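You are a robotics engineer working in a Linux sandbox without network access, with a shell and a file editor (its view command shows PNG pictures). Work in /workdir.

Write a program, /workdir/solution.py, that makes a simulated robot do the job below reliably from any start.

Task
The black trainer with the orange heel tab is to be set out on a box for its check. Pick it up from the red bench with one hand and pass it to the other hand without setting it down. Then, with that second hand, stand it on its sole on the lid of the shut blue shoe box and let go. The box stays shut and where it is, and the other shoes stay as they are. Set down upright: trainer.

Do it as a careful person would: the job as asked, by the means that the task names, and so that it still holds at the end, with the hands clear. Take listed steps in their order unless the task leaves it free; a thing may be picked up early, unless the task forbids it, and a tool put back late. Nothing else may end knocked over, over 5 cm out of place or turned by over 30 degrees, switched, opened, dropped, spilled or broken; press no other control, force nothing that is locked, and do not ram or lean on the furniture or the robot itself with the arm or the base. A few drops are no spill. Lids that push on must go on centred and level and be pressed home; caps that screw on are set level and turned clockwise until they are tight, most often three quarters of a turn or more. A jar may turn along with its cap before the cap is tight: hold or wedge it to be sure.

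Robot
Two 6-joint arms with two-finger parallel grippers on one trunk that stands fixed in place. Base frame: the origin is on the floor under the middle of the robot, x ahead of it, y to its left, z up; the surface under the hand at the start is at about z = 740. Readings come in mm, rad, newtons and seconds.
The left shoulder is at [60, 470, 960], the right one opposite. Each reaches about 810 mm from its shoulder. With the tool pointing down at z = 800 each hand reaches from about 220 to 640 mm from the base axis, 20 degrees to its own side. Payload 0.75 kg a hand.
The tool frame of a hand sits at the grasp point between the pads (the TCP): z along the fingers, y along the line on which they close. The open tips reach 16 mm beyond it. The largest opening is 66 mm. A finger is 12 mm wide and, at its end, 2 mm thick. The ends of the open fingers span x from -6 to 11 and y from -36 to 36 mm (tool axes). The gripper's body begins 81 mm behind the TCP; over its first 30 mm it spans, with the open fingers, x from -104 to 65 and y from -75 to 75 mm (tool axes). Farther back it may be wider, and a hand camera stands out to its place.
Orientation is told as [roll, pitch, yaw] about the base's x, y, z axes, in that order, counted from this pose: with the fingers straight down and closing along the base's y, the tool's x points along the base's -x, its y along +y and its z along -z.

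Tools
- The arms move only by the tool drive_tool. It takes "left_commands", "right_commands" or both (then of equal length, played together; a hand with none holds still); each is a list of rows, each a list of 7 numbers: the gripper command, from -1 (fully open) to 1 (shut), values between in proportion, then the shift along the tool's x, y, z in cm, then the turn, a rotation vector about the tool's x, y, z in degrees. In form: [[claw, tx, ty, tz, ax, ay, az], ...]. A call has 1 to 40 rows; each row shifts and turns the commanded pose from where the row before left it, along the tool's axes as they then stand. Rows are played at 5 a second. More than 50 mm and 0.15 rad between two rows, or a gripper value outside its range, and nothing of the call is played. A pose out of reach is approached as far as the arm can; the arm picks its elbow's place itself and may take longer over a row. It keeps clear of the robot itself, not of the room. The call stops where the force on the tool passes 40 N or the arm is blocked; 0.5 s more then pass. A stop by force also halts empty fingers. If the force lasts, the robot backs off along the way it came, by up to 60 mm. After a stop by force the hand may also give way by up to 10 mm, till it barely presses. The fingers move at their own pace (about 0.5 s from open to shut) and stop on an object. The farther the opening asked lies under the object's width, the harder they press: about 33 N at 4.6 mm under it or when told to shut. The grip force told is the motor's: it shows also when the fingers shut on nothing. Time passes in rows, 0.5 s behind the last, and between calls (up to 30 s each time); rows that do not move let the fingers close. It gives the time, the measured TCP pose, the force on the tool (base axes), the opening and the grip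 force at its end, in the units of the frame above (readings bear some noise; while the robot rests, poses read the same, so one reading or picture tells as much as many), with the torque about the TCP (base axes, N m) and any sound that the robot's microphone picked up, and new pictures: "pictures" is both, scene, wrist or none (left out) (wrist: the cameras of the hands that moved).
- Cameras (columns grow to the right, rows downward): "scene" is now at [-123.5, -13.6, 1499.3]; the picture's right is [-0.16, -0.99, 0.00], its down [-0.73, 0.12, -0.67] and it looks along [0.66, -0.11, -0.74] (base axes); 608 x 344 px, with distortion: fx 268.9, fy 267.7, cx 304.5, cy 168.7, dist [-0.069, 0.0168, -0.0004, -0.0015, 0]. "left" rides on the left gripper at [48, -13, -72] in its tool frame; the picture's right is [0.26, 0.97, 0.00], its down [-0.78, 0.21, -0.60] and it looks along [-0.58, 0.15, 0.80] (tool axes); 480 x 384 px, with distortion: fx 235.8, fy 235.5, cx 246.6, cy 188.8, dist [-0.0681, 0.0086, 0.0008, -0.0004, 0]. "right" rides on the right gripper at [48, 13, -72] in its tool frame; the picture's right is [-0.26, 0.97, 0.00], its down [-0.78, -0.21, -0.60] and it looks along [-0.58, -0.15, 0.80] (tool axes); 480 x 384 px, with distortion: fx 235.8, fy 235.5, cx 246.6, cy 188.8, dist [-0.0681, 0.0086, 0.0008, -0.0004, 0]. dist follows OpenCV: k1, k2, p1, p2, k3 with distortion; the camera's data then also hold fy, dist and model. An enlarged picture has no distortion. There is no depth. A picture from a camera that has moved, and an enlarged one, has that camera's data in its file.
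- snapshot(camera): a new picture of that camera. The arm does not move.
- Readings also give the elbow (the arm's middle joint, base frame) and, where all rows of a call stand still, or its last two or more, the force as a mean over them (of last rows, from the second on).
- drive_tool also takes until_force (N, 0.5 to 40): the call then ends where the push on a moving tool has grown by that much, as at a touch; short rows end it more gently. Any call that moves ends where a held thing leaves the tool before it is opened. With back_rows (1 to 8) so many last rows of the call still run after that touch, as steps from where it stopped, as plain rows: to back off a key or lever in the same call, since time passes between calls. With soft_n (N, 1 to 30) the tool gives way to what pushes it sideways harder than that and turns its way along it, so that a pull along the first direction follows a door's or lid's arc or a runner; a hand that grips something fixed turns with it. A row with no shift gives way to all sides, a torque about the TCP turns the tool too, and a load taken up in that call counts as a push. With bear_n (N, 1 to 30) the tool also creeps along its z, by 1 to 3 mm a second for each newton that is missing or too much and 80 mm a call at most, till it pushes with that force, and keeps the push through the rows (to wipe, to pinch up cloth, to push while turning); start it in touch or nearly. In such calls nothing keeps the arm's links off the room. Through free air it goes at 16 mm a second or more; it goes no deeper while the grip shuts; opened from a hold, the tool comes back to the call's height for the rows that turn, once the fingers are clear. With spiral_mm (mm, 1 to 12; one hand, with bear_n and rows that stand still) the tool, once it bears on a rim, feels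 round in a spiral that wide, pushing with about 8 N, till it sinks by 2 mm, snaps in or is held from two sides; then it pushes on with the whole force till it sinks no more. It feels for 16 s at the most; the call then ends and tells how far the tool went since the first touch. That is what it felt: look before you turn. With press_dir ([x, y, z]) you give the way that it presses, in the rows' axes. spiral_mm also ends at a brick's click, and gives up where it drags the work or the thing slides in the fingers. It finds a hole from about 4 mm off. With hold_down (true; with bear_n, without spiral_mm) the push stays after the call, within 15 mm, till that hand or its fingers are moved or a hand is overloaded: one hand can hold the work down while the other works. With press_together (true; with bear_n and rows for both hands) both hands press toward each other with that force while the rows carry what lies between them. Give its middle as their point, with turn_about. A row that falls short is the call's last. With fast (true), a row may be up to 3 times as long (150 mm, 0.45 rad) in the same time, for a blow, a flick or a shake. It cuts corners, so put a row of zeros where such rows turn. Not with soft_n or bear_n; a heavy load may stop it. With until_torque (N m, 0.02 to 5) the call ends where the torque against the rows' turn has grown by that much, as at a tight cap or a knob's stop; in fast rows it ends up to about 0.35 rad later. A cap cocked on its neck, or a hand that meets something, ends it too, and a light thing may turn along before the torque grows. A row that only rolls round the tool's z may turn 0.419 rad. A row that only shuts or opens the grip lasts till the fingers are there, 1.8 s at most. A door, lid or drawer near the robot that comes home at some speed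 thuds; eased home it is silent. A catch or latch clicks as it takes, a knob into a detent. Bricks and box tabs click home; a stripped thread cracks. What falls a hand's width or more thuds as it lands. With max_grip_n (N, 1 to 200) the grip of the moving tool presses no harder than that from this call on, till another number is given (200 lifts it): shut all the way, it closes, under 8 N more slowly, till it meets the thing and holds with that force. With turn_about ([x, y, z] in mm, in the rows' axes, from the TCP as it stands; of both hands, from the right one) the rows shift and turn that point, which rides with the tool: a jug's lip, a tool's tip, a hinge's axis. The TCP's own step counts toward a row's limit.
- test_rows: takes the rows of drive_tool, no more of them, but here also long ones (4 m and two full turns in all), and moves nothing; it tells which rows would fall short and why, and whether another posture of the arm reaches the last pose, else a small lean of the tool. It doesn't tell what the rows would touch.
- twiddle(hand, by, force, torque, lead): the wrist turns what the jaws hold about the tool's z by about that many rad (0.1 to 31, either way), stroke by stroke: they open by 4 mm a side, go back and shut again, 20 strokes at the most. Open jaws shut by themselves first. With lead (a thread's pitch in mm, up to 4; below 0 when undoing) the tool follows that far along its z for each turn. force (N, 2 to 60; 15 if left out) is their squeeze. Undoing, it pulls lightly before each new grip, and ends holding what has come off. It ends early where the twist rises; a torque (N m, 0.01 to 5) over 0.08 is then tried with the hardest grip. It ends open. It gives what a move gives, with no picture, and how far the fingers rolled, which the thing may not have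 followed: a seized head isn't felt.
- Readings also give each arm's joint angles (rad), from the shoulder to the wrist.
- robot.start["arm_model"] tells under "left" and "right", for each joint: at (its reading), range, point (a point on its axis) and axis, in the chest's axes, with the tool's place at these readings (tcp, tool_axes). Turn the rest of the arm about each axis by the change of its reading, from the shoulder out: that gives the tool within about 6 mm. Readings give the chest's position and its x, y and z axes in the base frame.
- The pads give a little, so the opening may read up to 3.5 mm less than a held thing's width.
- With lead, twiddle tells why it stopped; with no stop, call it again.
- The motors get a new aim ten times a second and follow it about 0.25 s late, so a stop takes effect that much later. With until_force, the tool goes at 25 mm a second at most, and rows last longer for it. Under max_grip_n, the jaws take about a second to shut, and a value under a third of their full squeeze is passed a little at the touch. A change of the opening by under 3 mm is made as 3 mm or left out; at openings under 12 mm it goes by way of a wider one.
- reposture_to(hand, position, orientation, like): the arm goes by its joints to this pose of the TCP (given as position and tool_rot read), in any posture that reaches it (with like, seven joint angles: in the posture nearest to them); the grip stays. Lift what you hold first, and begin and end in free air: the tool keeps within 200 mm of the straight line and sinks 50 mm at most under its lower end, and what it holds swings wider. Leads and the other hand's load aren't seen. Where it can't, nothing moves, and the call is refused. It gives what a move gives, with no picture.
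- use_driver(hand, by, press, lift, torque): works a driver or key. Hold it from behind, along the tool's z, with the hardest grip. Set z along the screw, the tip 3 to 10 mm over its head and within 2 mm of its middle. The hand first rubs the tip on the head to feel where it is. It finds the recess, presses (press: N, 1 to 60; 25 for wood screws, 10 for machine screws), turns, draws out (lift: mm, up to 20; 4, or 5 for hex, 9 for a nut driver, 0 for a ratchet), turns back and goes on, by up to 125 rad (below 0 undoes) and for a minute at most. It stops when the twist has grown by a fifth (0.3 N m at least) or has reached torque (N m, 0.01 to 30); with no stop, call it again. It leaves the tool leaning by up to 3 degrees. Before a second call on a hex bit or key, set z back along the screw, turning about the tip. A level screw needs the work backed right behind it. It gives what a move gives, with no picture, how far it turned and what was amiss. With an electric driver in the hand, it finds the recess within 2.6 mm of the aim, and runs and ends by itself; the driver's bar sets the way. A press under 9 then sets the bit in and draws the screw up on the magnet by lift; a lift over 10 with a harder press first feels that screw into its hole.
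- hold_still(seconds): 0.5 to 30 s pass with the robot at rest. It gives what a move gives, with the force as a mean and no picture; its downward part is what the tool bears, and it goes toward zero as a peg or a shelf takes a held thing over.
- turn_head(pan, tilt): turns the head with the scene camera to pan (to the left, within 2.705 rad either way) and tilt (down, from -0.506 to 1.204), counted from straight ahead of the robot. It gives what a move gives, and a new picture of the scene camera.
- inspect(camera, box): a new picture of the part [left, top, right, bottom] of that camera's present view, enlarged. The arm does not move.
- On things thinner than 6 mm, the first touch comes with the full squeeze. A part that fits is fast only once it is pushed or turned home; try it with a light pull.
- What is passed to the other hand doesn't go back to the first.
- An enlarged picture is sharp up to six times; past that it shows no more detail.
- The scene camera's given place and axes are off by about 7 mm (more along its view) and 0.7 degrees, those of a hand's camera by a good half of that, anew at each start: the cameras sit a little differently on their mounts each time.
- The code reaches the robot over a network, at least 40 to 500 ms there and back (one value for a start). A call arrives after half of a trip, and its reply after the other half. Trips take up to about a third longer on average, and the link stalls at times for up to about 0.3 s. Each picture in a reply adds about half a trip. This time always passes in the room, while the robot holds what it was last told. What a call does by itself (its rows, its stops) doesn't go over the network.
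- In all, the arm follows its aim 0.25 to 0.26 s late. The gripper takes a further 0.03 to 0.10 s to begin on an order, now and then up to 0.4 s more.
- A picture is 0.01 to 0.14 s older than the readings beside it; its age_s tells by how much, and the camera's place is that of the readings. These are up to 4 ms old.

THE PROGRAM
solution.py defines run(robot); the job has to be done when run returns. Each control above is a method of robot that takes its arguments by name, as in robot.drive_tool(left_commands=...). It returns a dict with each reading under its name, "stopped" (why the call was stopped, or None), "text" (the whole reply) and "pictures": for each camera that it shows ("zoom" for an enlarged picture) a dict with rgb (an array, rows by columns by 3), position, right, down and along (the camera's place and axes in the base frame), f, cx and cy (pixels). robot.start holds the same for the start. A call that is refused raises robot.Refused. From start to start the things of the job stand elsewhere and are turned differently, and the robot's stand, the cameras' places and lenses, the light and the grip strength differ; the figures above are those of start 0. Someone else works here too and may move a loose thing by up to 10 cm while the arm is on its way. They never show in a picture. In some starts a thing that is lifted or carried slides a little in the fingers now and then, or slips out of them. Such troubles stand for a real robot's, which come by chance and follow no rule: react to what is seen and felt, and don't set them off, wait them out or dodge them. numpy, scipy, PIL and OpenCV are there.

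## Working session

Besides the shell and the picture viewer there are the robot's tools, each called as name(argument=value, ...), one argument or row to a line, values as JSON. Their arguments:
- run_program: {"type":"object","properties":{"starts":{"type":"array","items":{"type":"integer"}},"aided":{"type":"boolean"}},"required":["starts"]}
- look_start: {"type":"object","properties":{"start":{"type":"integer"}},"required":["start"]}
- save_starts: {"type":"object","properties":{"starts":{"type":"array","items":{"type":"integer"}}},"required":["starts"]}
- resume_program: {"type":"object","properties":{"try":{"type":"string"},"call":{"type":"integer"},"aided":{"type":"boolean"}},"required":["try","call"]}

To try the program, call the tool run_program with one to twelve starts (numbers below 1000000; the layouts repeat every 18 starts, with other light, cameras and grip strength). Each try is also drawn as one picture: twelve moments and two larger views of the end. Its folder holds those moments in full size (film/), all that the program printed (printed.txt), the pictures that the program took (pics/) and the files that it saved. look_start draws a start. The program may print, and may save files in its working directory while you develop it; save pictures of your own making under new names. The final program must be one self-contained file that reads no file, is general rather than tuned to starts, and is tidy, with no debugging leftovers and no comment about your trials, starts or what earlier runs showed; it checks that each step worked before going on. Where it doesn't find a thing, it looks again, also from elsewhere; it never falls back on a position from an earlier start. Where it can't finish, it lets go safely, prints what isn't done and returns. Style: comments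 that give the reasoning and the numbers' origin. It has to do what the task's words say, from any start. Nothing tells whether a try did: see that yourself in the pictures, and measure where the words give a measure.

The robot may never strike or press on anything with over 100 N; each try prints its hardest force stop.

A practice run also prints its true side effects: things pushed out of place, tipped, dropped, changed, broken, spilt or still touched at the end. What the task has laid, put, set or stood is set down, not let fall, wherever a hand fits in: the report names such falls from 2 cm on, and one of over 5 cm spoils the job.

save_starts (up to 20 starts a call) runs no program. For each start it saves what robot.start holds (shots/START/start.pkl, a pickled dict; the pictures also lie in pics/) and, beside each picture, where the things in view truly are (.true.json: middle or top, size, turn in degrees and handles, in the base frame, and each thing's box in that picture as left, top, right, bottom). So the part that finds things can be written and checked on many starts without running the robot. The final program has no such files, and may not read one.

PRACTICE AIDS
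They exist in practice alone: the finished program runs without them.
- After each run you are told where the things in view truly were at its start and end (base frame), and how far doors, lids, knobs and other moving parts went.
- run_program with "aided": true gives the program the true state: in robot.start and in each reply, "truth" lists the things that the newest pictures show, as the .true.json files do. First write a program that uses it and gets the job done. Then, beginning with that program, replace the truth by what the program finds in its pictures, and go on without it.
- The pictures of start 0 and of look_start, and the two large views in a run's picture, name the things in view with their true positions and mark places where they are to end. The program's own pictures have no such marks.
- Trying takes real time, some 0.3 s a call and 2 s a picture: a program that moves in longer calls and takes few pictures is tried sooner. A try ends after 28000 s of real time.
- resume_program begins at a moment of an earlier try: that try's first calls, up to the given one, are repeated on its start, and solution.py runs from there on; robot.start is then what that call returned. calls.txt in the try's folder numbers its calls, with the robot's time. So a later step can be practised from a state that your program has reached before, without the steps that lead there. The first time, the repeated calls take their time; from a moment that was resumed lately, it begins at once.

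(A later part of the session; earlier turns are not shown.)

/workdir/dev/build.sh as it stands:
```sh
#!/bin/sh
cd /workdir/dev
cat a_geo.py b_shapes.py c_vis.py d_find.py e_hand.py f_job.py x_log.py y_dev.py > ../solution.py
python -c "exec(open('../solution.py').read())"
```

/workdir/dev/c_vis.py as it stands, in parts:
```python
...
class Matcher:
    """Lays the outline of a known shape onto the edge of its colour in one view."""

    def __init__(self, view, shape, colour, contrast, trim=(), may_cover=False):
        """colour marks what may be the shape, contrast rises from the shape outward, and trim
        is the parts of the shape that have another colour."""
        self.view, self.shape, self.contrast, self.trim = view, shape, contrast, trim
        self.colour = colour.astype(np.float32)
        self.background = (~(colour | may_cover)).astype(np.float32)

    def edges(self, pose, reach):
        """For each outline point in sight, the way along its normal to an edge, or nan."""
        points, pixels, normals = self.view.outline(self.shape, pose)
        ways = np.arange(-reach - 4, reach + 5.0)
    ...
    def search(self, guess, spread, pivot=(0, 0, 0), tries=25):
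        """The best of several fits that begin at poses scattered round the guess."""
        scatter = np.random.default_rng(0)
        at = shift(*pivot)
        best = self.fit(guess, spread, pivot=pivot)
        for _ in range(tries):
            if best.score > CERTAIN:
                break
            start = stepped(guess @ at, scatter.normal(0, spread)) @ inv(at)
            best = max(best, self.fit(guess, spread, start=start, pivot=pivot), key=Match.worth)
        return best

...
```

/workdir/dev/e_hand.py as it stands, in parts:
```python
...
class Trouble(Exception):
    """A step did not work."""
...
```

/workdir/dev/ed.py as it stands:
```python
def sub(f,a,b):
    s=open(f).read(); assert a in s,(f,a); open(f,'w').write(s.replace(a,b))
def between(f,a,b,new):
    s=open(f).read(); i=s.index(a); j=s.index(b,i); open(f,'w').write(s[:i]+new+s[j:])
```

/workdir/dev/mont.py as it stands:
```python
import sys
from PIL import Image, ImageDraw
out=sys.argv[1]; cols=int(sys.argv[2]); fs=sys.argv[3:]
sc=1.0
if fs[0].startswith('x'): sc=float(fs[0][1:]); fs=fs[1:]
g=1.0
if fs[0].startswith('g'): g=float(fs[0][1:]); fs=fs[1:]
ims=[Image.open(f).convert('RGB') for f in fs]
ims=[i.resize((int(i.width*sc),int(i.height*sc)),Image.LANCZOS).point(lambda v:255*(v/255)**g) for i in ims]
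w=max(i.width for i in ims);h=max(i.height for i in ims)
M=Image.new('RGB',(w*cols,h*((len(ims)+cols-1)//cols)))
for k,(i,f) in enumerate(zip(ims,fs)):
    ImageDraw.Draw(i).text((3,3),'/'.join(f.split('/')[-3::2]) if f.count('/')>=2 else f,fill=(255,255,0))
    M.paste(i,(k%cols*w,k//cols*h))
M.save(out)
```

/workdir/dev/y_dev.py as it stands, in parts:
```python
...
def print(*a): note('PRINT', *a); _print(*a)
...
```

```bash
cd /workdir/dev && cat f_job.py
```

```text
# ---------------------------------------------------------------- the job
# The trainer is 80 to 98 mm wide and the fingers open to 66, which leaves three places to take
# it. Each is the point in the trainer's frame that the fingertips have between them.

HEEL = (-126.5, 3.5, 51)    # the heel wall, about 35 mm under the collar's rim
INSTEP = (-30, 3, 56)       # the lowest level at which the upper is narrower than the opening
TOE = (88, -2.5, 27.5)      # 50 mm thick from sole to cap, and far from a hand on the heel

MIDDLE = (0, 0, 45)
HEEL_EDGE = (-128, 0, 0)    # where the flat of the sole ends
HEEL_OPENING = 48           # keeps the inner finger off the tongue
ABOVE = shift(20, 0, -160)  # from a grip to where the hand's camera sees half of the trainer
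TOE_UP = 12                 # with the heel down, this leaves 45 mm for a finger under the toe


def heel_grip(facing):
    """The tool's pose on the trainer for pinching the heel wall, which leans 15 degrees."""
    return shift(*HEEL) @ turn(y=15) @ turn(z=90 * facing) @ DOWN @ inv(TIPS) @ shift(x=2)


def instep_grip(facing):
    """The tool's pose on the trainer with a finger on either side of the laces."""
    return shift(*INSTEP) @ turn(z=90 + 90 * facing) @ turn(y=-15) @ DOWN @ inv(TIPS)


def toe_grip(facing):
    """The tool's pose on the trainer with one finger on the toe cap and one under the sole."""
    return shift(*TOE) @ turn(y=90 - 10) @ turn(z=90 * facing) @ DOWN @ inv(TIPS)


def pitched(pose, angle, point):
    """The trainer turned toe up about one of its points."""
    return pose @ shift(*point) @ turn(y=-angle) @ inv(shift(*point))


def carried(a, b, about=0):
    """Poses of the trainer from a to b.

    Its middle goes straight, and it turns about the vertical the short way (about = 0) or the
    long way (about = 1).
    """
    ends = [pose @ shift(*MIDDLE) for pose in (a, b)]
    angles = np.array([Rotation.from_matrix(end[:3, :3]).as_euler("ZYX", True) for end in ends])
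    change = (angles[1] - angles[0] + 180) % 360 - 180
    change[0] -= about * np.copysign(360, change[0])
    return [shift(*(ends[0][:3, 3] * (1 - t) + ends[1][:3, 3] * t))
            @ turn(z=yaw) @ turn(y=pitch) @ turn(x=roll) @ inv(shift(*MIDDLE))
            for t in np.linspace(0, 1, int(np.abs(change).max() / 15) + 2)[1:]
            for yaw, pitch, roll in [angles[0] + t * change]]


class Job:
    """What is known of the room, how far the job has got, and the steps that take it on."""

    def __init__(self, robot):
        self.robot = robot
        self.readings = dict(robot.start)
        self.hands = [Hand(robot, self.readings, side) for side in ("left", "right")]
        self.first, self.second = self.hands
        self.scene = None       # the head's newest whole view
        self.lid = None         # the middle of the lid's top, its x toward the robot
        self.holder = None      # the hand that has the trainer
        self.grip = None        # that hand's pose in the trainer's frame
        self.taken_from = None  # where the trainer stood when it was picked up
        self.attempts = 0       # how often a hand has set out to pick it up
        self.passed = False

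    @property
    def by_toe(self):
        return self.grip[0, 3] > 0

    # ---- looking

    def enlarged(self, view, shape, pose, margin=18):
        """A new, enlarged head picture round a shape. A hand's view is near enough as it is."""
        if view is not self.scene:
            return view
        pixels = view.project(apply(pose, np.vstack(shape)))
        size = view.value.shape[::-1]
        low = np.clip(pixels.min(axis=0) - margin, 0, np.subtract(size, 40))
        high = np.clip(pixels.max(axis=0) + margin, low + 40, size)
        reply = self.robot.inspect(camera="scene", box=[int(edge) for edge in (*low, *high)])
        return View(reply["pictures"]["zoom"])

    def views(self):
        """The bench as the head sees it, turned three ways, and then as each hand does."""
        for pan, tilt in ((0, 0.9), (0.3, 1.0), (-0.2, 0.8)):
            reply = self.robot.turn_head(pan=pan, tilt=tilt)
            self.readings.update(reply)
            self.scene = View(reply["pictures"]["scene"])
            yield self.scene
        for hand in self.hands:
            hand.swing(shift(330, 170 * hand.outward, 1100) @ DOWN)
            view = hand.look()
            hand.swing(hand.rest)
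            yield view

    def find_box(self, view):
        # Seen at a slant, lid and sides together make a patch some 75 mm larger than the lid.
        for place in patches(view, view.blue, 400, 270, BENCH + LID / 2, 2):
            match = max((box_in(view).fit(raised(place, BENCH) @ turn(z=angle),
                                          (30, 30, 8, 1, 1, 20))
                         for angle in range(0, 180, 30)), key=Match.worth)
            matcher = box_in(self.enlarged(view, BOX, match.pose))
            match = matcher.search(match.pose, (15, 15, 8, 1, 1, 5), tries=5)
            if match.score > SEEN:
                return match.pose
        return None

    def find_trainer(self, view):
        """The dark thing on bench or lid that has the trainer's outline and the orange tab."""
        for level in (BENCH + LID, BENCH) if self.passed else (BENCH, BENCH + LID):
            for place in patches(view, view.dark, 280, 115, level + 40, 4):
                place = raised(place, level)
                close = self.enlarged(view, grown(TRAINER, 15), place)
                match = max((trainer_in(close).search(place @ turn(z=angle),
                                                      (20, 20, 8, 1, 1, 10), tries=6)
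                             for angle in (0, 180)), key=Match.worth)
                if match.score > SEEN and shows_tab(close, match.pose):
                    return match.pose
        return None

    def survey(self):
        """Finds the box and the upright trainer, with both hands at rest. Gives the trainer."""
        trainer = box = None
        for view in self.views():
            trainer = self.find_trainer(view) if trainer is None else trainer
            box = self.find_box(view) if box is None else box
            if trainer is not None and box is not None:
                self.lid = standing(box, box[2, 3] + LID) @ turn(z=180 * (box[0, 0] > 0))
                return trainer
        raise Trouble(f"the {'box' if box is None else 'upright trainer'} is not to be seen")

    def seen_by_head(self):
        """The held trainer as the head sees it, else as the holding hand does."""
        trainer = self.held()
        hand = [apply(self.grip, piece) for piece in gripper(self.holder.width)]
        matcher = trainer_in(self.enlarged(self.scene, TRAINER, trainer), hand)
        # The arm's readings are off by up to 6 degrees.
        match = matcher.search(trainer, (15, 15, 15, 6, 6, 6), (self.grip @ TIPS)[:3, 3])
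        return match.pose if match.score > SEEN else trainer

    @staticmethod
    def seen_by_hand(hand, guess, spread, pivot, least):
        """The trainer's pose by the readings of a hand that is on its way to it."""
        matcher = trainer_in(hand.look())
        match = matcher.search(guess, np.repeat(spread, 3), pivot)
        note("seen", least, round(match.score, 2), match.count)
        if match.score < least:
            raise Trouble(f"the trainer is not where the {hand.side} hand expects it")
        # Pushed along its length, the trainer would still fit the old pose with both sides.
        pose = matcher.doubt(match, (50, 50, 3, 1, 1, 4), pivot).pose
        if apart(match.pose, pose)[0] > 20:
            raise Trouble("the trainer has been moved")
        return pose

    def held(self):
        """Looks how the trainer now sits in the hand. Gives its pose by that arm's readings."""
        hand = self.holder
        matcher = trainer_in(hand.look())
        match = Match(matcher, hand.pose @ inv(self.grip))
        note("kept", round(match.score, 2))
        for spread in (5, 12):
            match = matcher.doubt(match, [spread] * 6, (self.grip @ TIPS)[:3, 3])
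            if match.score > FAINT:
                break
        if match.score <= FAINT or hand.empty:
            raise Trouble(f"the trainer is not to be seen in the {hand.side} hand")
        note("slide", step_to(match.pose @ self.grip, hand.pose), hand.width)
        self.grip = inv(match.pose) @ hand.pose
        return match.pose

    def check_box(self, trainer):
        """Looks past the held trainer whether somebody has moved the box."""
        box = raised(self.lid, -LID)
        view = self.enlarged(self.scene, BOX, box, margin=35)   # 35 px are 10 cm on the bench
        view.hide(grown(TRAINER, 8), trainer)
        view.hide(grown(gripper(self.holder.width), 8), trainer @ self.grip)
        match = box_in(view).search(box, (40, 40, 8, 1, 1, 8))
        if match.score < 0:
            raise Trouble("the box is gone from its place")
        if match.score > SEEN:
            self.lid = standing(match.pose, self.lid[2, 3])

    # ---- planning

    def over_lid(self, height, pitch):
        """The trainer along the lid with its toe to the robot and its heel this high."""
        return pitched(raised(self.lid, height), pitch, HEEL_EDGE)

    def way_to_lid(self, trainer):
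        """From the meeting: the heel comes up first, and the trainer goes over the lid."""
        pitch = np.degrees(np.arcsin(trainer[2, 0]))
        level = pitched(trainer, TOE_UP - pitch, TOE)
        return [level] + carried(level, self.over_lid(70, TOE_UP))

    def meetings(self, grip):
        """Poses of the trainer in which both hands reach it, the easiest for the arms first.

        The toe points at the second arm and 30 degrees up, so that this hand comes from above.
        With its middle 120 mm higher than the lid, the heel then clears the box by 55 mm.
        """
        side = self.first.outward
        taking = toe_grip(self.second.outward)
        poses = [shift(x, side * y, BENCH + LID + 120) @ turn(z=-side * yaw) @ turn(y=-30)
                 for x, y, yaw in block((330, 360, 390), range(-60, 300, 30), range(95, 160, 10))]
        poses.sort(key=lambda pose: -min(self.first.ease(pose @ grip),
                                         self.second.ease(pose @ taking)))
        for pose in poses:
            way = [p @ taking for p in [pose] + self.way_to_lid(pose)]
            # Ten degrees are kept in hand for what the cameras will correct.
            if (self.first.leeway([pose @ grip, pose @ grip @ shift(z=-60)]) > 10
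                    and self.second.leeway([way[0] @ shift(70, 0, -120)] + way) > 10):
                yield pose

    def goals(self, grip):
        """Where the trainer may be carried by the heel.

        The second hand has the heel only if it lost the toe; it then goes straight to the lid.
        """
        if not self.passed:
            return itertools.islice(self.meetings(grip), 8)
        return [self.over_lid(70, 0) @ turn(z=yaw) for yaw in (180, 0, 165, 195, 15, -15)]

    def way_by_heel(self, hand, trainer, grip):
        """Poses of the trainer to a goal, or None.

        Before it turns, it goes 60 mm higher than the box, back to x = 440, where it swings
        clear of the shoe rack, and as far toward the shoulder as the arm needs.
        """
        inward = hand.shoulder[:2] - trainer[:2, 3]
        rise = max(BENCH + LID + 60 - apply(trainer, np.vstack(RINGS))[:, 2].min(), 0)
        for goal in self.goals(grip):
            for pull, about in itertools.product((0, 40, 80, 120, 160), (0, 1)):
                back = inward * pull / np.linalg.norm(inward)
                back[0] = min(back[0], 440 - trainer[0, 3])
                lifted = shift(*back, rise) @ trainer
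                way = [shift(*back / 3, max(rise - 60, 0)) @ trainer, lifted]
                way += carried(lifted, goal, about)
                if hand.leeway([pose @ grip for pose in [trainer] + way]) > 3:
                    return way
        return None

    def has_room(self, pose):
        """Whether the gripper keeps off the box and off the shoe rack 80 mm behind it."""
        corners = apply(pose, np.vstack(gripper(HEEL_OPENING)))
        x, y, z = apply(inv(self.lid), corners).T
        at_box = (np.abs(x) < 165) & (np.abs(y) < 105) & (z < 20)
        return not at_box.any() and corners[:, 0].max() < self.lid[0, 3] + 160 + 70

    def grip_for_heel(self, hand, trainer):
        """The grip in which the hand can take and carry the trainer, or None.

        The hand may face either way. The way that keeps farther from the rack comes first;
        after every two attempts the other one does, which shows the camera another side.
        """
        grips = sorted((heel_grip(facing) for facing in (1, -1)), reverse=self.attempts % 4 > 1,
                       key=lambda grip: apply(trainer @ grip, np.vstack(gripper(0)))[:, 0].max())
        for grip in grips:
            above, on = hand.leaning(trainer @ grip @ ABOVE), hand.leaning(trainer @ grip)
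            # With over 8 degrees of extra lean the inner finger would meet the tongue.
            if (apart(on, trainer @ grip)[1] < 8.5 and self.has_room(on)
                    and hand.leeway([above, on]) > 5
                    and self.way_by_heel(hand, trainer, inv(trainer) @ on)):
                return grip
        return None

    def better_place(self, hand, trainer):
        """The shortest slide over bare bench after which the hand can take the heel."""
        inward = np.r_[hand.shoulder[:2] - trainer[:2, 3], 0]
        covered = self.scene.mask(grown(TRAINER, 15), trainer)
        for distance, angle in itertools.product(range(30, 200, 30),
                                                 sorted(range(-150, 181, 30), key=abs)):
            way = apply(turn(z=angle), inward / np.linalg.norm(inward))
            slide = shift(*way * (distance + 20))   # head and hand disagree by up to 20 mm
            needed = self.scene.mask(FOOTPRINT, slide @ trainer) > covered
            if (needed.any() and self.scene.red[needed].mean() > 0.95 and
                    self.grip_for_heel(hand, shift(*way * distance) @ trainer) is not None):
                return slide
        raise Trouble(f"the trainer is out of the {hand.side} hand's reach")

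    # ---- steps

    def close_in(self, hand, trainer, grip, stages):
        """Leads the open hand to a grip by its own camera. Gives the trainer's pose.

        Each stage is an offset from the grip and the miss allowed there, in the tool's axes.
        The first look has to make up for the errors of head and arm; later ones only follow.
        """
        pivot = (grip @ TIPS)[:3, 3]
        trainer = self.seen_by_hand(hand, trainer, (20, 4), pivot, SEEN)
        for offset, allowed in stages:
            for _ in range(5):
                hand.move(hand.leaning(trainer @ grip @ shift(*offset)), mm=8)
                trainer = self.seen_by_hand(hand, trainer, (6, 1.5), pivot, FAINT)
                miss = step_to(hand.leaning(trainer @ grip @ shift(*offset)), hand.pose)
                note("miss", offset, miss)
                if (np.abs(miss[:3]) < allowed).all():
                    break
            else:
                raise Trouble(f"the {hand.side} hand does not come to its place on the trainer")
        return trainer

    def carry(self, way, mm=25):
        self.holder.move(*[pose @ self.grip for pose in way], mm=mm, degrees=7)

    def draw_nearer(self, hand, trainer):
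        """Slides the trainer over the bench by its instep, to where the hand reaches its heel."""
        slide = self.better_place(hand, trainer)
        note("draw", slide[:2, 3])
        grip = max((instep_grip(facing) for facing in (1, -1)), key=lambda grip: hand.leeway(
            [hand.leaning(trainer @ grip @ ABOVE), hand.leaning(trainer @ grip)]))
        hand.opening = hand.WIDEST
        hand.swing(hand.leaning(trainer @ grip @ ABOVE))
        self.close_in(hand, trainer, grip, [
            ((0, 0, -90), (10, 10, 15)), ((0, 0, -40), (8, 4, 8)), ((0, 0, 0), (10, 8, 15))])
        hand.shut()
        note("instep", hand.width)
        if hand.width < 40:
            raise Trouble("the fingers did not shut on the instep")
        hand.move(slide @ hand.pose, mm=10)
        hand.grip(hand.WIDEST)

    def pick_up(self, hand, trainer, grip):
        self.attempts += 1
        hand.opening = HEEL_OPENING
        hand.swing(hand.leaning(trainer @ grip @ ABOVE))
        # The aim has to be best 60 mm out, before the inner finger enters the collar.
        trainer = self.close_in(hand, trainer, grip, [
            ((0, 0, -95), (10, 10, 15)), ((-2, 0, -60), (3.5, 5, 8)),
            ((-2, 0, -32), (4.5, 6, 8)), ((0, 0, 0), (8, 9, 12))])
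        hand.shut()
        note("heel", hand.width)
        if hand.empty or hand.width > 30:     # wall, padding and tab are about 20 mm thick
            raise Trouble("the fingers did not shut on the heel")
        self.holder, self.grip, self.taken_from = hand, inv(trainer) @ hand.pose, trainer
        self.carry([raised(trainer, 40)], mm=12)

    def carry_by_heel(self):
        """Carries the trainer, as it has settled in the hand, to a goal. Gives that goal."""
        trainer = self.held()
        way = self.way_by_heel(self.holder, trainer, self.grip)
        if way is None:
            raise Trouble(f"the {self.holder.side} arm has no way to carry the trainer")
        note("goal", fmt(way[-1]))
        self.carry(way)
        return way[-1]

    def pass_over(self):
        giver, taker = self.first, self.second
        meeting = self.carry_by_heel()
        trainer = self.seen_by_head()
        # The arm sags under the load, which its readings do not tell.
        righted = meeting @ inv(trainer) @ giver.pose
        note("meeting", step_to(meeting, trainer))
        if apart(meeting, trainer)[1] > 6 and giver.leeway([giver.pose, righted]) > 3:
            giver.move(righted)
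            trainer = self.seen_by_head()
            note("meeting", step_to(meeting, trainer))
        grip = toe_grip(taker.outward)
        taker.opening = taker.WIDEST
        # The hand's camera looks across the fingers at 37 degrees, so the hand comes in at a
        # slant to keep the toe in view. The open fingers have 8 mm to spare on either side.
        taker.swing(trainer @ grip @ shift(70, 0, -120))
        trainer = self.close_in(taker, trainer, grip, [
            ((40, 0, -70), (8, 5, 10)), ((15, 0, -30), (5, 3, 8)), ((0, 0, 0), (5, 4, 5))])
        taker.shut()
        note("toe", taker.width)
        if not 30 < taker.width < 60:
            raise Trouble("the fingers did not shut on the toe")
        self.holder, self.grip, self.passed = taker, inv(trainer) @ taker.pose, True
        giver.withdraw()

    def set_down(self):
        """Lowers the trainer till its heel bears on the lid, and lets go.

        The head sees both trainer and box, so the error of its own place drops out.
        """
        hand = self.holder
        if self.by_toe:
            self.carry(self.way_to_lid(self.held()), mm=20)
        else:
            self.carry_by_heel()
        pitch = TOE_UP if self.by_toe else 0
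        for height in (60, 25, -4):     # the soft arm takes up the last 4 mm
            seen = self.seen_by_head()
            note("over lid", step_to(self.over_lid(0, pitch), seen))
            if height > 0:
                self.check_box(seen)
            goal = self.over_lid(height, pitch)
            if not self.by_toe:
                goal = goal @ turn(z=heading(inv(goal) @ seen))
            hand.move(goal @ inv(seen) @ hand.pose, mm=12)
        self.release(self.seen_by_head())

    def release(self, trainer):
        """Lets go of the trainer, whose heel is down.

        A finger under the toe would end up between sole and lid. So the hand, with a light
        grip, rolls up about the fingertip on the cap while it lowers the toe: the other finger
        slides forward under the upturned end of the sole. As the open hand then draws out, the
        toe slides down that finger onto the lid.
        """
        hand, self.holder = self.holder, None
        if not self.by_toe:
            hand.grip(HEEL_OPENING)
            return
        note("over lid", step_to(self.over_lid(0, 12), trainer))
        to_arm = hand.pose @ inv(trainer @ self.grip)   # from the head's frame to the readings'
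        up = np.sign(self.grip[2, 1])
        tip = self.grip @ TIPS @ shift(y=up * hand.width / 2)
        dip = np.degrees(np.arcsin(-tip[2, 2]))
        note("tip", tip[:3, 3], dip)
        # At 42 degrees the toe has pushed the fingers 60 mm apart; at their stop it would jam.
        rolled = tip @ turn(x=up * (42 - dip)) @ inv(TIPS @ shift(y=up * 60 / 2))
        flat = standing(trainer @ shift(*HEEL_EDGE), self.lid[2, 3]) @ inv(shift(*HEEL_EDGE))
        hand.squeeze = 5
        # The thin fingertip must not press on the card. It aims at the middle of the 19 mm gap
        # under the end of the sole, and rises as far as the opening will lower it.
        hand.move(to_arm @ raised(flat, 8) @ rolled, mm=5, degrees=4)
        note("rolled", step_to(to_arm @ raised(flat, 8) @ rolled, hand.pose), hand.width, self.readings[hand.side + "_force"], self.readings[hand.side + "_grasp_force"])
        note("wrist", fmt(inv(trainer_in(hand.look()).search(to_arm @ flat, (10, 10, 10, 5, 5, 5), TOE).pose) @ hand.pose @ TIPS))
        note("over lid", step_to(self.lid, trainer_in(self.enlarged(self.scene, TRAINER, flat)).search(flat, (10, 10, 10, 5, 5, 5), tries=0).pose))
        hand.move(raised(hand.pose, (hand.WIDEST - hand.width) / 2 * np.cos(np.radians(42))))
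        note("stage raised", tstr(self.robot.snapshot(camera=hand.side)))
        hand.grip(hand.WIDEST)
        note("stage open", tstr(self.robot.snapshot(camera=hand.side)))
        hand.move(shift(*flat[:3, :3] @ (40, 0, 10)) @ hand.pose, mm=5)
        note("stage out", tstr(self.robot.snapshot(camera=hand.side)))

    def put_back(self):
        """Lowers a trainer that is still held onto the nearest safe place, and lets go."""
        hand = self.holder
        place = self.over_lid(0, TOE_UP) if self.by_toe else self.taken_from
        with contextlib.suppress(Trouble):
            hand.swing(hand.leaning(raised(place, 180) @ self.grip))
            self.carry([place], mm=12)
        self.release(hand.pose @ inv(self.grip))

    def clear_hands(self):
        """Sends each hand that holds nothing to its rest."""
        if self.holder and self.holder.empty:
            self.holder = None
        for hand in self.hands:
            if hand is not self.holder:
                hand.withdraw()

    def stands_on_lid(self, trainer):
        """Whether the whole width of the sole is on the lid, and all but its upturned end."""
        x, y, z = (inv(self.lid) @ trainer)[:3, 3]
        return abs(x) < 60 and abs(y) < 50 and abs(z) < 30

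    def advance(self):
        """Goes on from where the job stands. Tells whether it has seen the job done."""
        self.clear_hands()
        if not self.holder:
            trainer = self.survey()
            if self.passed and self.stands_on_lid(trainer):
                return True
            if not self.passed:     # the hand on the side of the box is the second
                on_left = trainer[1, 3] > self.lid[1, 3]
                self.first, self.second = self.hands if on_left else self.hands[::-1]
            hand = self.second if self.passed else self.first
            grip = self.grip_for_heel(hand, trainer)
            if grip is None:
                self.draw_nearer(hand, trainer)
                return False
            self.pick_up(hand, trainer, grip)
        if not self.passed:
            self.pass_over()
        self.set_down()
        return False


def run(robot):
    job = Job(robot)
    for hand in job.hands:
        with contextlib.suppress(Trouble):      # the mount as told is the next best
            hand.calibrate()
    for _ in range(16):     # two rounds do it where nothing goes wrong
        try:
            if job.advance():
                print("The trainer has been passed on and stands on the lid.")
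                return
        except Trouble as trouble:
            print(f"Looking again: {trouble}.")
    with contextlib.suppress(Trouble):
        job.clear_hands()
        if job.holder:
            job.put_back()
            job.clear_hands()
    if not job.passed:
        print("Not done: the trainer has not been passed to the other hand.")
    print("Not done: the trainer has not been seen to stand on the lid.")
```

```bash
cd /workdir/dev && cat d_find.py | head -5; cat x_log.py y_dev.py show.sh sum.sh; ./show.sh ../runs/035_start80 'miss|Looking|seen' 150 | head -60; ls ../runs/035_start80 ../runs/035_start80/pics | head -80
```

```text
def trainer_in(view, held_by=()):
    return Matcher(view, TRAINER, view.dark, view.value, trim=[*HEEL_TAB, *held_by])



import pickle
np.set_printoptions(suppress=True, precision=1, linewidth=200)
def fmt(T):
    return f"{T[:3,3]} ypr {Rotation.from_matrix(T[:3,:3]).as_euler('ZYX',degrees=True)}"
def truth(r, name='orange'):
    for t in r.get('truth', []):
        if t['name'].startswith(name): return t
def true_pose(r, name='orange'):
    t = truth(r, name)
    return shift(*t['centre'][:2], t['foot_top_z'][0]) @ turn(z=t['yaw'])
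def tstr(r):
    t = truth(r)
    return t and (t['centre'], t['yaw'], t['tilt'], t['foot_top_z'])
def overlay(m, pose, text=''):
    v = m.view
    im = (255 * (v.rgb / 255) ** .6).astype(np.uint8)
    im[v.shown == 0] = im[v.shown == 0] * 0.6 + 20
    P, n, way, astray = m.edges(pose, 8)
    d = np.linalg.norm(apply(pose, P) - v.camera[:3, 3], axis=1)
    on = np.abs(way) < np.maximum(1.5, 2 * v.focal[0] / d)
    for q, o, a in zip(v.project(apply(pose, P)), on, astray):
        cv2.circle(im, tuple(int(t) for t in np.round(q)), 1, (0, 255, 0) if o else (255, 255, 255) if a else (255, 0, 255), -1)
    cv2.putText(im, text, (3, im.shape[0] - 6), 0, 0.5, (255, 255, 0), 1)
    return im
def load_pic(f):
    import json
    p = json.load(open(f + '.json')); p['rgb'] = cv2.imread(f + '.png')[..., ::-1].copy(); return p
def ypr(p, a): 
    T = shift(*p); T[:3, :3] = Rotation.from_euler('ZYX', a, degrees=True).as_matrix(); return T

# ---- development wrappers
_state = dict(n=0, r={}, t=0, truth=None, log=[])
def note(*a):
    with open('notes.txt', 'a') as f: _print(f"[{_state['t']:.0f}]", *a, file=f)
_print = print
def print(*a): note('PRINT', *a); _print(*a)
_search = Matcher.search
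def _logged(self, guess, spread, pivot=(0, 0, 0), tries=25):
    m = _search(self, guess, spread, pivot, tries)
    _state['n'] += 1
    kind = 'shoe' if self.shape is TRAINER else 'box' if self.shape is BOX else 'fing'
    at = shift(*pivot)
    note(f"  m{_state['n']:03d} {kind} {m.count} {m.score:.2f}", fmt(m.pose), 'moved', step_to(guess @ at, m.pose @ at), _state['truth'] if self.view.rgb.shape[1] != 480 and kind == 'shoe' else '')
    cv2.imwrite(f"m{_state['n']:03d}.jpg", overlay(self, m.pose, f"{m.count} {m.score:.2f}")[..., ::-1])
    return m
Matcher.search = _logged
class _Spy:
    def __init__(self, robot): self._r = robot
    def __getattr__(self, name):
        f = getattr(self._r, name)
        if name in ('start', 'Refused'): return f
        def g(**k):
            r = f(**k)
            _state['t'] = r.get('time', _state['t'])
            if r.get('pictures'): _state['truth'] = tstr(r)
            if r.get('stopped') or 'out of reach' in r['text'] or 'commanded' in r['text'] or 'sound' in r['text'] or 'hear' in r['text']: note('REPLY', [l for l in r['text'].split('\n') if not l.startswith(('left_', 'right_', 'chest', 'head', 'time'))])
            return r
        return g
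_run = run
def run(robot):
    import traceback
    try: _run(_Spy(robot))
    except Exception as e:
        note(traceback.format_exc()); print('CRASH', repr(e))
#!/bin/sh
# show.sh RUNDIR [grep pattern]
sed 's/  */ /g; s/\[ /[/g' /workdir/runs/$1/notes.txt | grep -E "${2:-.}" | cut -c1-${3:-210}
#!/bin/sh
# sum.sh RUNNO : one line of key figures per try
cd /workdir
for r in runs/$1_*; do python - $r <<'P'
import sys,re
L=open(sys.argv[1]+'/notes.txt').read().split('\n')
sc=lambda l: float(l.split()[4])
def low(sel): 
    x=[(sc(l),l.split()[1]) for l in sel]; return '%.2f(%s)'%min(x) if x else '-'
M=[l for l in L if re.search(r'\] +m\d',l)]
w=[l for l in M if ' shoe ' in l and '([' not in l]
h=[l for l in M if ' shoe ' in l and '([' in l and '740.0, 844' not in l and '859.0, 963' not in l]
g=lambda k:[l.split()[2] for l in L if re.match(r'\[\d+\] %s '%k,l)]
sl=[l.split()[-1] for l in L if ' slide ' in l]
t=[re.search(r', (\d+), \[',L[i+1])[1] for i,l in enumerate(L) if '] wrist' in l and '([' in L[i+1]]
print(sys.argv[1][9:],'fing',low([l for l in M if 'fing' in l]),'wrist',low([l for l in w if sc(l)>0]),'head',low(h),'box',low([l for l in M if ' box ' in l]),'miss',len(g('miss')),'w',*g('heel'),*sl[:2],'|',*g('toe'),*sl[-1:],'tilt',*t,'prints',len(g('PRINT'))-1)
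P
done
[16] seen 0.35 0.91 146
[20] seen 0.15 -0.98 0
[20] PRINT Looking again: the trainer is not where the left hand expects it.
[36] seen 0.35 0.92 145
[40] seen 0.15 0.95 93
[40] miss (0, 0, -95) [1.9 -9.2 -6.1 1. 0.8 0.1]
[42] seen 0.15 0.92 85
[42] miss (-2, 0, -60) [-2.9 -1.5 -3. 0.2 0.3 -0.2]
[45] seen 0.15 0.61 89
[45] miss (-2, 0, -32) [2.3 -0.3 0.9 0.6 0.9 0.9]
[50] seen 0.15 0.77 91
[50] miss (0, 0, 0) [4.3 -1.2 -15.1 -0.2 1.6 1.3]
[52] seen 0.15 0.78 84
[52] miss (0, 0, 0) [7.4 -4.1 -21.1 -0. 1.9 0.7]
[54] PRINT Looking again: stopped in row 4 (left hand): the force on the tool passed its limit at 45 N (the readings are from after the stop); the com
[67] seen 0.35 0.99 138
[70] seen 0.15 1.0 73
[70] miss (0, 0, -95) [5.1 1.2 4.6 -0.2 0.8 0.2]
[73] seen 0.15 1.0 67
[73] miss (-2, 0, -60) [-0.5 1.8 1.2 0.1 0.6 -0. ]
[75] seen 0.15 1.0 75
[75] miss (-2, 0, -32) [0.5 3.6 -3.1 -0.3 0.3 -0.2]
[78] seen 0.15 0.97 94
[78] miss (0, 0, 0) [0.5 2.5 0.1 -0.3 0.1 0.2]
[99] seen 0.35 0.81 158
[102] seen 0.15 0.56 139
[102] miss (40, 0, -70) [2. 0.7 -3.4 -0.1 -0.2 -0. ]
[107] seen 0.15 0.71 261
[107] miss (15, 0, -30) [-1.9 0.3 4. 0.5 0.1 -0. ]
[112] seen 0.15 0.48 205
[112] miss (0, 0, 0) [4.9 1. 0.1 -0.1 -1.1 0. ]
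[129] PRINT Looking again: the box is gone from its place.
[132] PRINT Looking again: the box is gone from its place.
[134] PRINT Looking again: the box is gone from its place.
[137] PRINT Looking again: the box is gone from its place.
[140] PRINT Looking again: the box is gone from its place.
[143] PRINT Looking again: the box is gone from its place.
[146] PRINT Looking again: the box is gone from its place.
[149] PRINT Looking again: the box is gone from its place.
[152] PRINT Looking again: the box is gone from its place.
[155] PRINT Looking again: the box is gone from its place.
[158] PRINT Looking again: the box is gone from its place.
../runs/035_start80:
calls.txt
film
film.png
m001.jpg
m002.jpg
m003.jpg
m004.jpg
m005.jpg
m006.jpg
m007.jpg
m008.jpg
m009.jpg
m010.jpg
m011.jpg
m012.jpg
m013.jpg
m014.jpg
m015.jpg
m016.jpg
m017.jpg
m018.jpg
m019.jpg
m020.jpg
m021.jpg
m022.jpg
m023.jpg
m024.jpg
m025.jpg
m026.jpg
m027.jpg
m028.jpg
m029.jpg
m030.jpg
m031.jpg
m032.jpg
m033.jpg
m034.jpg
m035.jpg
m036.jpg
m037.jpg
m038.jpg
m039.jpg
m040.jpg
m041.jpg
m042.jpg
m043.jpg
m044.jpg
m045.jpg
m046.jpg
m047.jpg
m048.jpg
m049.jpg
m050.jpg
m051.jpg
m052.jpg
m053.jpg
m054.jpg
m055.jpg
m056.jpg
m057.jpg
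m058.jpg
m059.jpg
m060.jpg
m061.jpg
m062.jpg
m063.jpg
m064.jpg
m065.jpg
m066.jpg
m067.jpg
m068.jpg
m069.jpg
notes.txt
pics
printed.txt
solution.py

../runs/035_start80/pics:
000_left.json
```

```bash
cd /workdir/dev && ./show.sh 035_start80 '^\[(3[6-9]|4[0-9]|5[0-9])\]' 260; cd ../runs/035_start80 && python ../../dev/mont.py /tmp/m.png 3 m012.jpg m013.jpg m014.jpg m015.jpg m016.jpg m017.jpg
```

```text
[36] follow l 18 [0.5 -0.4 -0.3 0. 0.4 0.1] short [-0.1 0.1 -0.1 0.2 0.3 -0.3] [0.1 -1. -0.3 0.6 -0.2 -0.1] [-0.6 0.1 0.2 0.4 0.3 -0.3] q [-27.5 12.6 93.3 13.1 65.9 -145.9] fw [0. 1. 0. 1. 0. 0.] F [-12.1, 7.1, -6.1]
[36] m011 shoe 145 0.92 [409.5 314.9 736. ] ypr [-158.8 -0.6 -0.1] moved [-30.2 -5.6 -8.6 0.6 -0.3 -2.8] 
[36] seen 0.35 0.92 145
[40] follow l 12 [3.9 -2.1 -4.5 0.5 0.4 0.3] short [0.3 0.2 0.6 -0. -0.2 -0.1] [0.1 -1. -0.3 0.6 -0.3 -0.1] [-0.4 0.3 0.6 0.4 0.3 -0.4] q [-19.4 19. 98.3 11.9 52.3 -137. ] fw [1. 1. 1. 0. 0. 1.] F [5.1, -3.3, 3.5]
[40] m012 shoe 93 0.95 [402.3 311.3 733.7] ypr [-158.9 -1.1 -0.5] moved [7.5 1.3 -3.7 -0.4 -0.5 -0.1] 
[40] seen 0.15 0.95 93
[40] miss (0, 0, -95) [1.9 -9.2 -6.1 1. 0.8 0.1]
[42] follow l 6 [1.1 1.1 -2.1 0.1 0.1 0.4] short [0.3 0.3 -0.2 -0.1 -0. -0.1] [0.1 -1. -0.3 0.6 -0.3 -0.2] [-0.2 0.5 0.5 0.3 0.3 -0.4] q [-19.2 23. 99.9 12.7 47.4 -138. ] fw [1. 1. 1. 1. 0. 0.] F [-3.4, -0.2, 0.8]
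[42] m013 shoe 85 0.92 [400.8 308.2 732.3] ypr [-159.4 -1.2 -0.8] moved [2.5 3.7 -1.6 -0.3 -0.1 -0.5] 
[42] seen 0.15 0.92 85
[42] miss (-2, 0, -60) [-2.9 -1.5 -3. 0.2 0.3 -0.2]
[45] follow l 4 [3.3 -0.2 -2.8 0.2 0.6 0.2] short [0.2 0.3 0.1 0.4 0.2 -0.3] [0.1 -1. -0.3 0.6 -0.3 -0.3] [-0.1 0.6 0.5 0.5 0.3 -0.4] q [-19.2 27. 99.6 13.6 44. -138.7] fw [0.9 1. 0. 1. 0. 0. ] F [-5.2, -0.5, 1.4]
[45] m014 shoe 89 0.61 [400.1 305.3 736.6] ypr [-158.6 -1.6 -0.9] moved [1.3 0.8 3.4 -0.1 -0.4 0.8] 
[45] seen 0.15 0.61 89
[45] m015 shoe 53 0.62 [393.9 302.9 735.4] ypr [-158.7 -1.5 -1.1] moved [6.7 0.4 -1.1 -0.2 0.1 -0.1] 
[45] miss (-2, 0, -32) [2.3 -0.3 0.9 0.6 0.9 0.9]
[50] follow l 4 [4. 0.9 -6.5 0.2 0.7 -0. ] short [0.4 0.9 -0.2 0.5 -0.2 -0.1] [0.1 -1. -0.4 0.6 -0.3 -0.4] [0.1 1.1 0.5 0.9 0.3 -0.4] q [-18.9 31.4 98.2 14.1 41.6 -140. ] fw [1. 1. 0. 1. 0. 0.] F [-15.0, 0.8, 6.8]
[50] m016 shoe 91 0.77 [401.1 303.5 727. ] ypr [-157.1 -1.2 -1.5] moved [-0.3 -0.8 -8.8 -0.6 0.4 1.5] 
[50] seen 0.15 0.77 91
[50] miss (0, 0, 0) [4.3 -1.2 -15.1 -0.2 1.6 1.3]
[52] follow l 2 [7.8 -2.9 -13.6 0.6 1.3 0.5] short [0.6 1.5 0.5 0.9 -0.6 -1. ] [0.2 -1. -0.1 0.6 -0.7 -1. ] [0.4 2. 0.5 1.4 0.3 -0.4] q [-19.3 32.6 98.1 15.9 41. -143.2] fw [0.7 1. 0. 1. 0. 0. ] F [1.3, -6.3, 21.2]
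[52] m017 shoe 84 0.78 [402.5 303.9 718.2] ypr [-156.7 -0.6 -2.1] moved [-1.2 0. -7.5 -0.6 0.6 0.4] 
[52] seen 0.15 0.78 84
[52] miss (0, 0, 0) [7.4 -4.1 -21.1 -0. 1.9 0.7]
[54] REPLY ["left joints allow a turn about the tool's z of: [5.585, -0.524]", 'stops so far: 1, the hardest at 45 N', 'stopped in row 4 (left hand): the force on the tool passed its limit at 45 N (the readings are from after the stop); the commanded pose is n
[54] PRINT Looking again: stopped in row 4 (left hand): the force on the tool passed its limit at 45 N (the readings are from after the stop); the commanded pose is now the measured one.
[57] follow l 8 [-5.6 -1.7 4.2 0.4 -0.8 -0.7] short [-0.4 -0.2 -0.6 -1.1 0.5 1.1] [-0. -1.1 -0.4 -0.1 -0.7 -1. ] [0.4 2. 0.5 1.4 0.6 0.3] q [-22.4 19.6 97.7 13.9 53.2 -141.8] fw [0. 0. 0. 0. 1. 1.] F [0.2, -0.2, 2.3]
```

View /tmp/m.png

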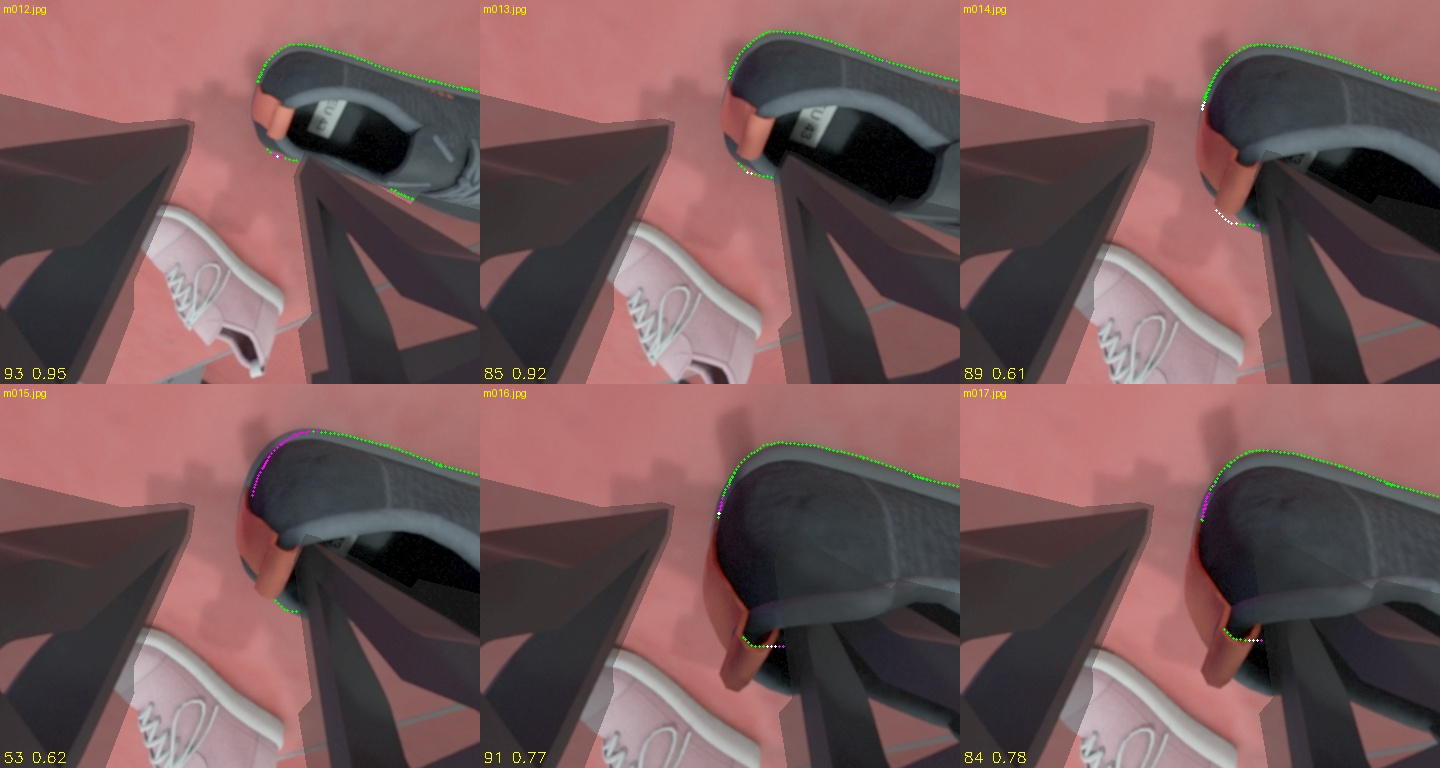

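```bash
cd /workdir/dev && python - <<'P'
from ed import *
sub('f_job.py','''        for offset, allowed in stages:
            for _ in range(5):
''','''        for offset, allowed in stages:
            short = np.inf
            for _ in range(5):
''')
sub('f_job.py','''                    break
            else:
                raise Trouble(f"the {hand.side} hand does not come''','''                    break
                if -miss[2] > short:    # aiming again would only press harder
                    raise Trouble(f"the {hand.side} hand is held up on its way")
                short = max(-miss[2] - 2, allowed[2])
            else:
                raise Trouble(f"the {hand.side} hand does not come''')
sub('c_vis.py','''        scatter = np.random.default_rng(0)
''','')
sub('c_vis.py','scatter.normal(0, spread)','self.scatter.normal(0, spread)')
sub('c_vis.py','''edge of its colour in one view."""

''','''edge of its colour in one view."""

    scatter = np.random.default_rng(0)      # shared, so that a repeated search begins elsewhere

''')
sub('f_job.py','search(box, (40, 40, 8, 1, 1, 8))','search(box, (50, 50, 8, 1, 1, 8))')
P
./build.sh; cd /workdir; for r in runs/028_* runs/033_* runs/034_* runs/027_*; do python - $r <<'P'
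import sys,re,numpy as np
L=[l for l in open(sys.argv[1]+'/notes.txt') if '] miss ' in l]
prev=None
for l in L:
    off=re.search(r'\((.*?)\)',l)[1]; m=np.array(re.search(r'\) \[(.*?)\]',l)[1].split(),float)
    allowed={'0, 0, -95':15,'-2, 0, -60':8,'-2, 0, -32':8,'0, 0, 0':5,'40, 0, -70':10,'15, 0, -30':8,'0, 0, -90':15,'0, 0, -40':8}[off]
    if prev and prev[0]==off and -m[2]>max(-prev[1][2]-2,allowed): print(sys.argv[1],off,prev[1][:3],m[:3])
    prev=(off,m)
P
done
```

```text
(no output)
```

```bash
cd /workdir; ls -d runs/024_* runs/025_*; f=$(ls -d runs/025_* | head -1); sed -n '/^_run = run/,$p' $f/solution.py; cat dev/z_box.py; cat dev/notes.txt | tail -5
```

```text
runs/024_start50
runs/025_start54
_run = run
def run(robot):
    import traceback
    try: _run(_Spy(robot))
    except Exception as e:
        note(traceback.format_exc()); print('CRASH', repr(e))
_po = Job.pass_over
def _forced(self):
    _po(self)
    a = np.random.default_rng(int(abs(self.robot.start['left_position'][0]) * 10)).uniform(0, 360)
    d = 100 * np.array([np.cos(np.radians(a)), np.sin(np.radians(a))]); d[0] = min(d[0], 30)
    self.lid = shift(*d) @ self.lid @ turn(z=a % 20 - 10)
    print('faked box offset', d)
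Job.pass_over = _forced
[0] PRINT 13 97 0:(-38,33)l26 45:(-43,26)l22 . . . 225:(-7,49)l26 270:(-73,82)l14 315:(-104,93)l13 360:(-90,63)l15 0.4
[0] PRINT 14 165 330,120,135n7 . . . . . . . 360:(-46,19)l28 0.4
[0] PRINT 15 -166 360,150,135n5 . . . . . . . . 0.4
[0] PRINT 16 -45 330,150,135n21 . . . . . . . . 1.0
[0] PRINT 17 -140 360,150,135n5 . . . . . . . . 0.3
```

```bash
cd /workdir; for r in runs/024_start50 runs/025_start54; do cat $r/printed.txt | head; grep -n -B2 -A14 'def _forced\|_lose\|forced' $r/solution.py | head -60; done
```

```text
start [ 68.2  42.1  44.6 -13.4  43.4 -73.3] [-1.2, -2.7, 0.3] [-0.22, 0.17, -0.01]
0 -4 [ 64.3  42.3  44.4 -13.2  43.1 -73.9] [0.1, 0.8, 0.5] [-0.23, 0.07, -0.05]
0 4 [ 68.1  42.1  44.6 -13.6  43.1 -73.5] [0.2, -1.8, 0.0] [-0.17, 0.01, -0.04]
1 -4 [ 68.2  40.   44.6 -13.9  43.3 -73.2] [7.4, 18.7, 0.1] [-0.35, 0.05, -0.03]
1 4 [ 68.3  41.   44.8 -13.7  43.  -73.4] [-0.9, -4.5, 2.6] [-0.34, 0.22, -0.08]
2 -4 [ 68.2  41.5  40.6 -13.2  43.5 -73.8] [-11.4, -30.5, -10.6] [0.14, -0.01, 0.0]
2 4 [ 68.2  41.4  43.9 -13.3  43.2 -73.6] [2.6, 7.6, 6.7] [-0.09, -0.07, -0.03]
4 -4 [ 68.2  41.5  44.1 -13.2  39.9 -73.7] [-3.0, -5.2, 2.0] [-0.38, 0.14, -0.09]
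4 4 [ 68.3  41.5  44.7 -13.2  42.9 -73.6] [-4.3, -9.3, -1.9] [0.27, -0.2, 0.05]
start [ 69.   38.5  42.8 -14.7  52.9 -72.9] [0.0, 3.5, 0.0] [0.21, -0.15, 0.0]
0 -4 [ 64.9  38.7  42.3 -14.3  53.4 -73.4] [-3.3, -4.8, -3.8] [0.14, -0.16, 0.0]
0 4 [ 68.6  38.5  42.8 -14.6  53.4 -73.1] [-4.2, -13.1, -6.3] [-0.15, 0.15, -0.02]
1 -4 [ 68.7  36.1  43.2 -14.8  53.2 -72.7] [1.6, 2.1, -8.6] [0.34, -0.19, 0.1]
1 4 [ 68.7  37.1  43.3 -14.8  52.7 -73. ] [-2.0, -5.6, 2.9] [-0.12, 0.09, 0.0]
2 -4 [ 68.7  37.7  39.5 -14.6  53.2 -73.1] [-10.2, -27.0, -11.0] [0.07, -0.02, 0.01]
2 4 [ 68.7  37.4  43.  -14.6  52.6 -73. ] [3.0, 6.4, 6.6] [0.18, -0.25, 0.05]
4 -4 [ 68.7  37.4  43.3 -14.8  49.3 -73. ] [-1.0, -4.0, 3.0] [-0.49, 0.31, -0.08]
4 4 [ 68.7  37.5  43.3 -14.8  52.9 -72.8] [-11.0, -28.5, -10.8] [0.29, -0.19, 0.06]
```

```bash
cd /workdir; grep -l -i 'forced\|drop' runs/*/printed.txt | sed 's/_start.*//' | sort | uniq -c; for n in 019 020 021 022 023 026; do f=$(ls -d runs/${n}_* 2>/dev/null| head -1); echo == $f; sed -n '/CRASH/,$p' $f/solution.py | tail -n +2 | head -40; done
```

```text
      6 runs/029
== runs/019_start24
== runs/020_start24
== runs/021_start24
== runs/022_start54
== runs/023_start24
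== runs/026_start39
```

```bash
cd /workdir; grep -l '_forced\|_slip\|_lose' runs/*/solution.py | sed 's/_start.*//' | sort | uniq -c; cat runs/029_*/printed.txt | head -30; grep -h -i 'left the\|leaves\|slip' runs/*/printed.txt | cut -c1-160 | sort | uniq -c; grep -l -i 'left the\|leaves\|slip' runs/*/printed.txt
```

```text
      6 runs/029
     10 runs/035
Looking again: forced, heel.
Looking again: forced, heel.
Looking again: forced, heel.
Looking again: forced, heel.
Looking again: forced, heel.
Looking again: forced, heel.
Looking again: forced, heel.
Looking again: forced, heel.
Looking again: forced, heel.
Looking again: forced, heel.
Looking again: forced, heel.
Looking again: forced, heel.
Looking again: forced, heel.
Looking again: forced, heel.
Looking again: forced, heel.
Looking again: forced, heel.
Not done: the trainer has not been passed to the other hand.
Not done: the trainer has not been seen to stand on the lid.
Looking again: the trainer is not where the left hand expects it.
Looking again: forced, toe.
Looking again: forced, toe.
Looking again: forced, toe.
Looking again: forced, toe.
Looking again: forced, toe.
Looking again: forced, toe.
Looking again: forced, toe.
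Looking again: forced, toe.
Looking again: forced, toe.
Looking again: forced, toe.
Looking again: forced, toe.
      1 STOPPED stopped in row 3 (left hand): the held thing left the tool; the commanded pose is now the measured one
      1 STOPPED stopped in row 6 (left hand): the held thing left the tool; the commanded pose is now the measured one
      1 STOPPED stopped in row 7 (left hand): the held thing left the tool; the commanded pose is now the measured one
      1 STOPPED stopped in row 9 (left hand): the held thing left the tool; the commanded pose is now the measured one
      1 stopped in row 14 (left hand): the held thing left the tool; the commanded pose is now the measured one
      1 stopped in row 4 (left hand): the held thing left the tool; the commanded pose is now the measured one
      1 stopped in row 7 (left hand): the held thing left the tool; the commanded pose is now the measured one
      2 stopped in row 8 (left hand): the held thing left the tool; the commanded pose is now the measured one
runs/005_start0/printed.txt
runs/006_start2/printed.txt
runs/016_start24/printed.txt
runs/017_start37/printed.txt
runs/017_start39/printed.txt
runs/021_start39/printed.txt
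```

```bash
cd /workdir; ls runs | sed 's/_start.*//' | sort | uniq -c | tr '\n' ' '; ls; for f in runs/02[0-9]_*/solution.py runs/03*/solution.py; do echo $(dirname $f | sed 's/_start.*//') $(sed -n '/CRASH/,$p' $f | wc -l); done | sort | uniq; grep -l 'held thing left' runs/*/notes.txt runs/*/calls.txt
```

```text
      1 002       2 003      12 004       1 005       1 006       1 007       2 008       1 009       1 010       2 011       1 012       6 013       8 014       6 015      12 016      12 017       4 018       5 019       3 020      12 021       1 022      12 023       1 024       1 025      12 026      12 027      12 028       6 029       1 030       1 031       1 032      12 033      12 034      10 035 dev
pics
runs
shots
solution.py
start0
runs/020 1
runs/021 1
runs/022 0
runs/023 1
runs/024 1
runs/025 1
runs/026 1
runs/027 1
runs/028 1
runs/029 10
runs/030 0
runs/031 0
runs/032 0
runs/033 1
runs/034 1
runs/035 9
runs/016_start24/notes.txt
runs/017_start37/notes.txt
runs/017_start39/notes.txt
runs/018_start45/notes.txt
runs/020_start24/notes.txt
runs/020_start37/notes.txt
runs/020_start39/notes.txt
runs/021_start39/notes.txt
```

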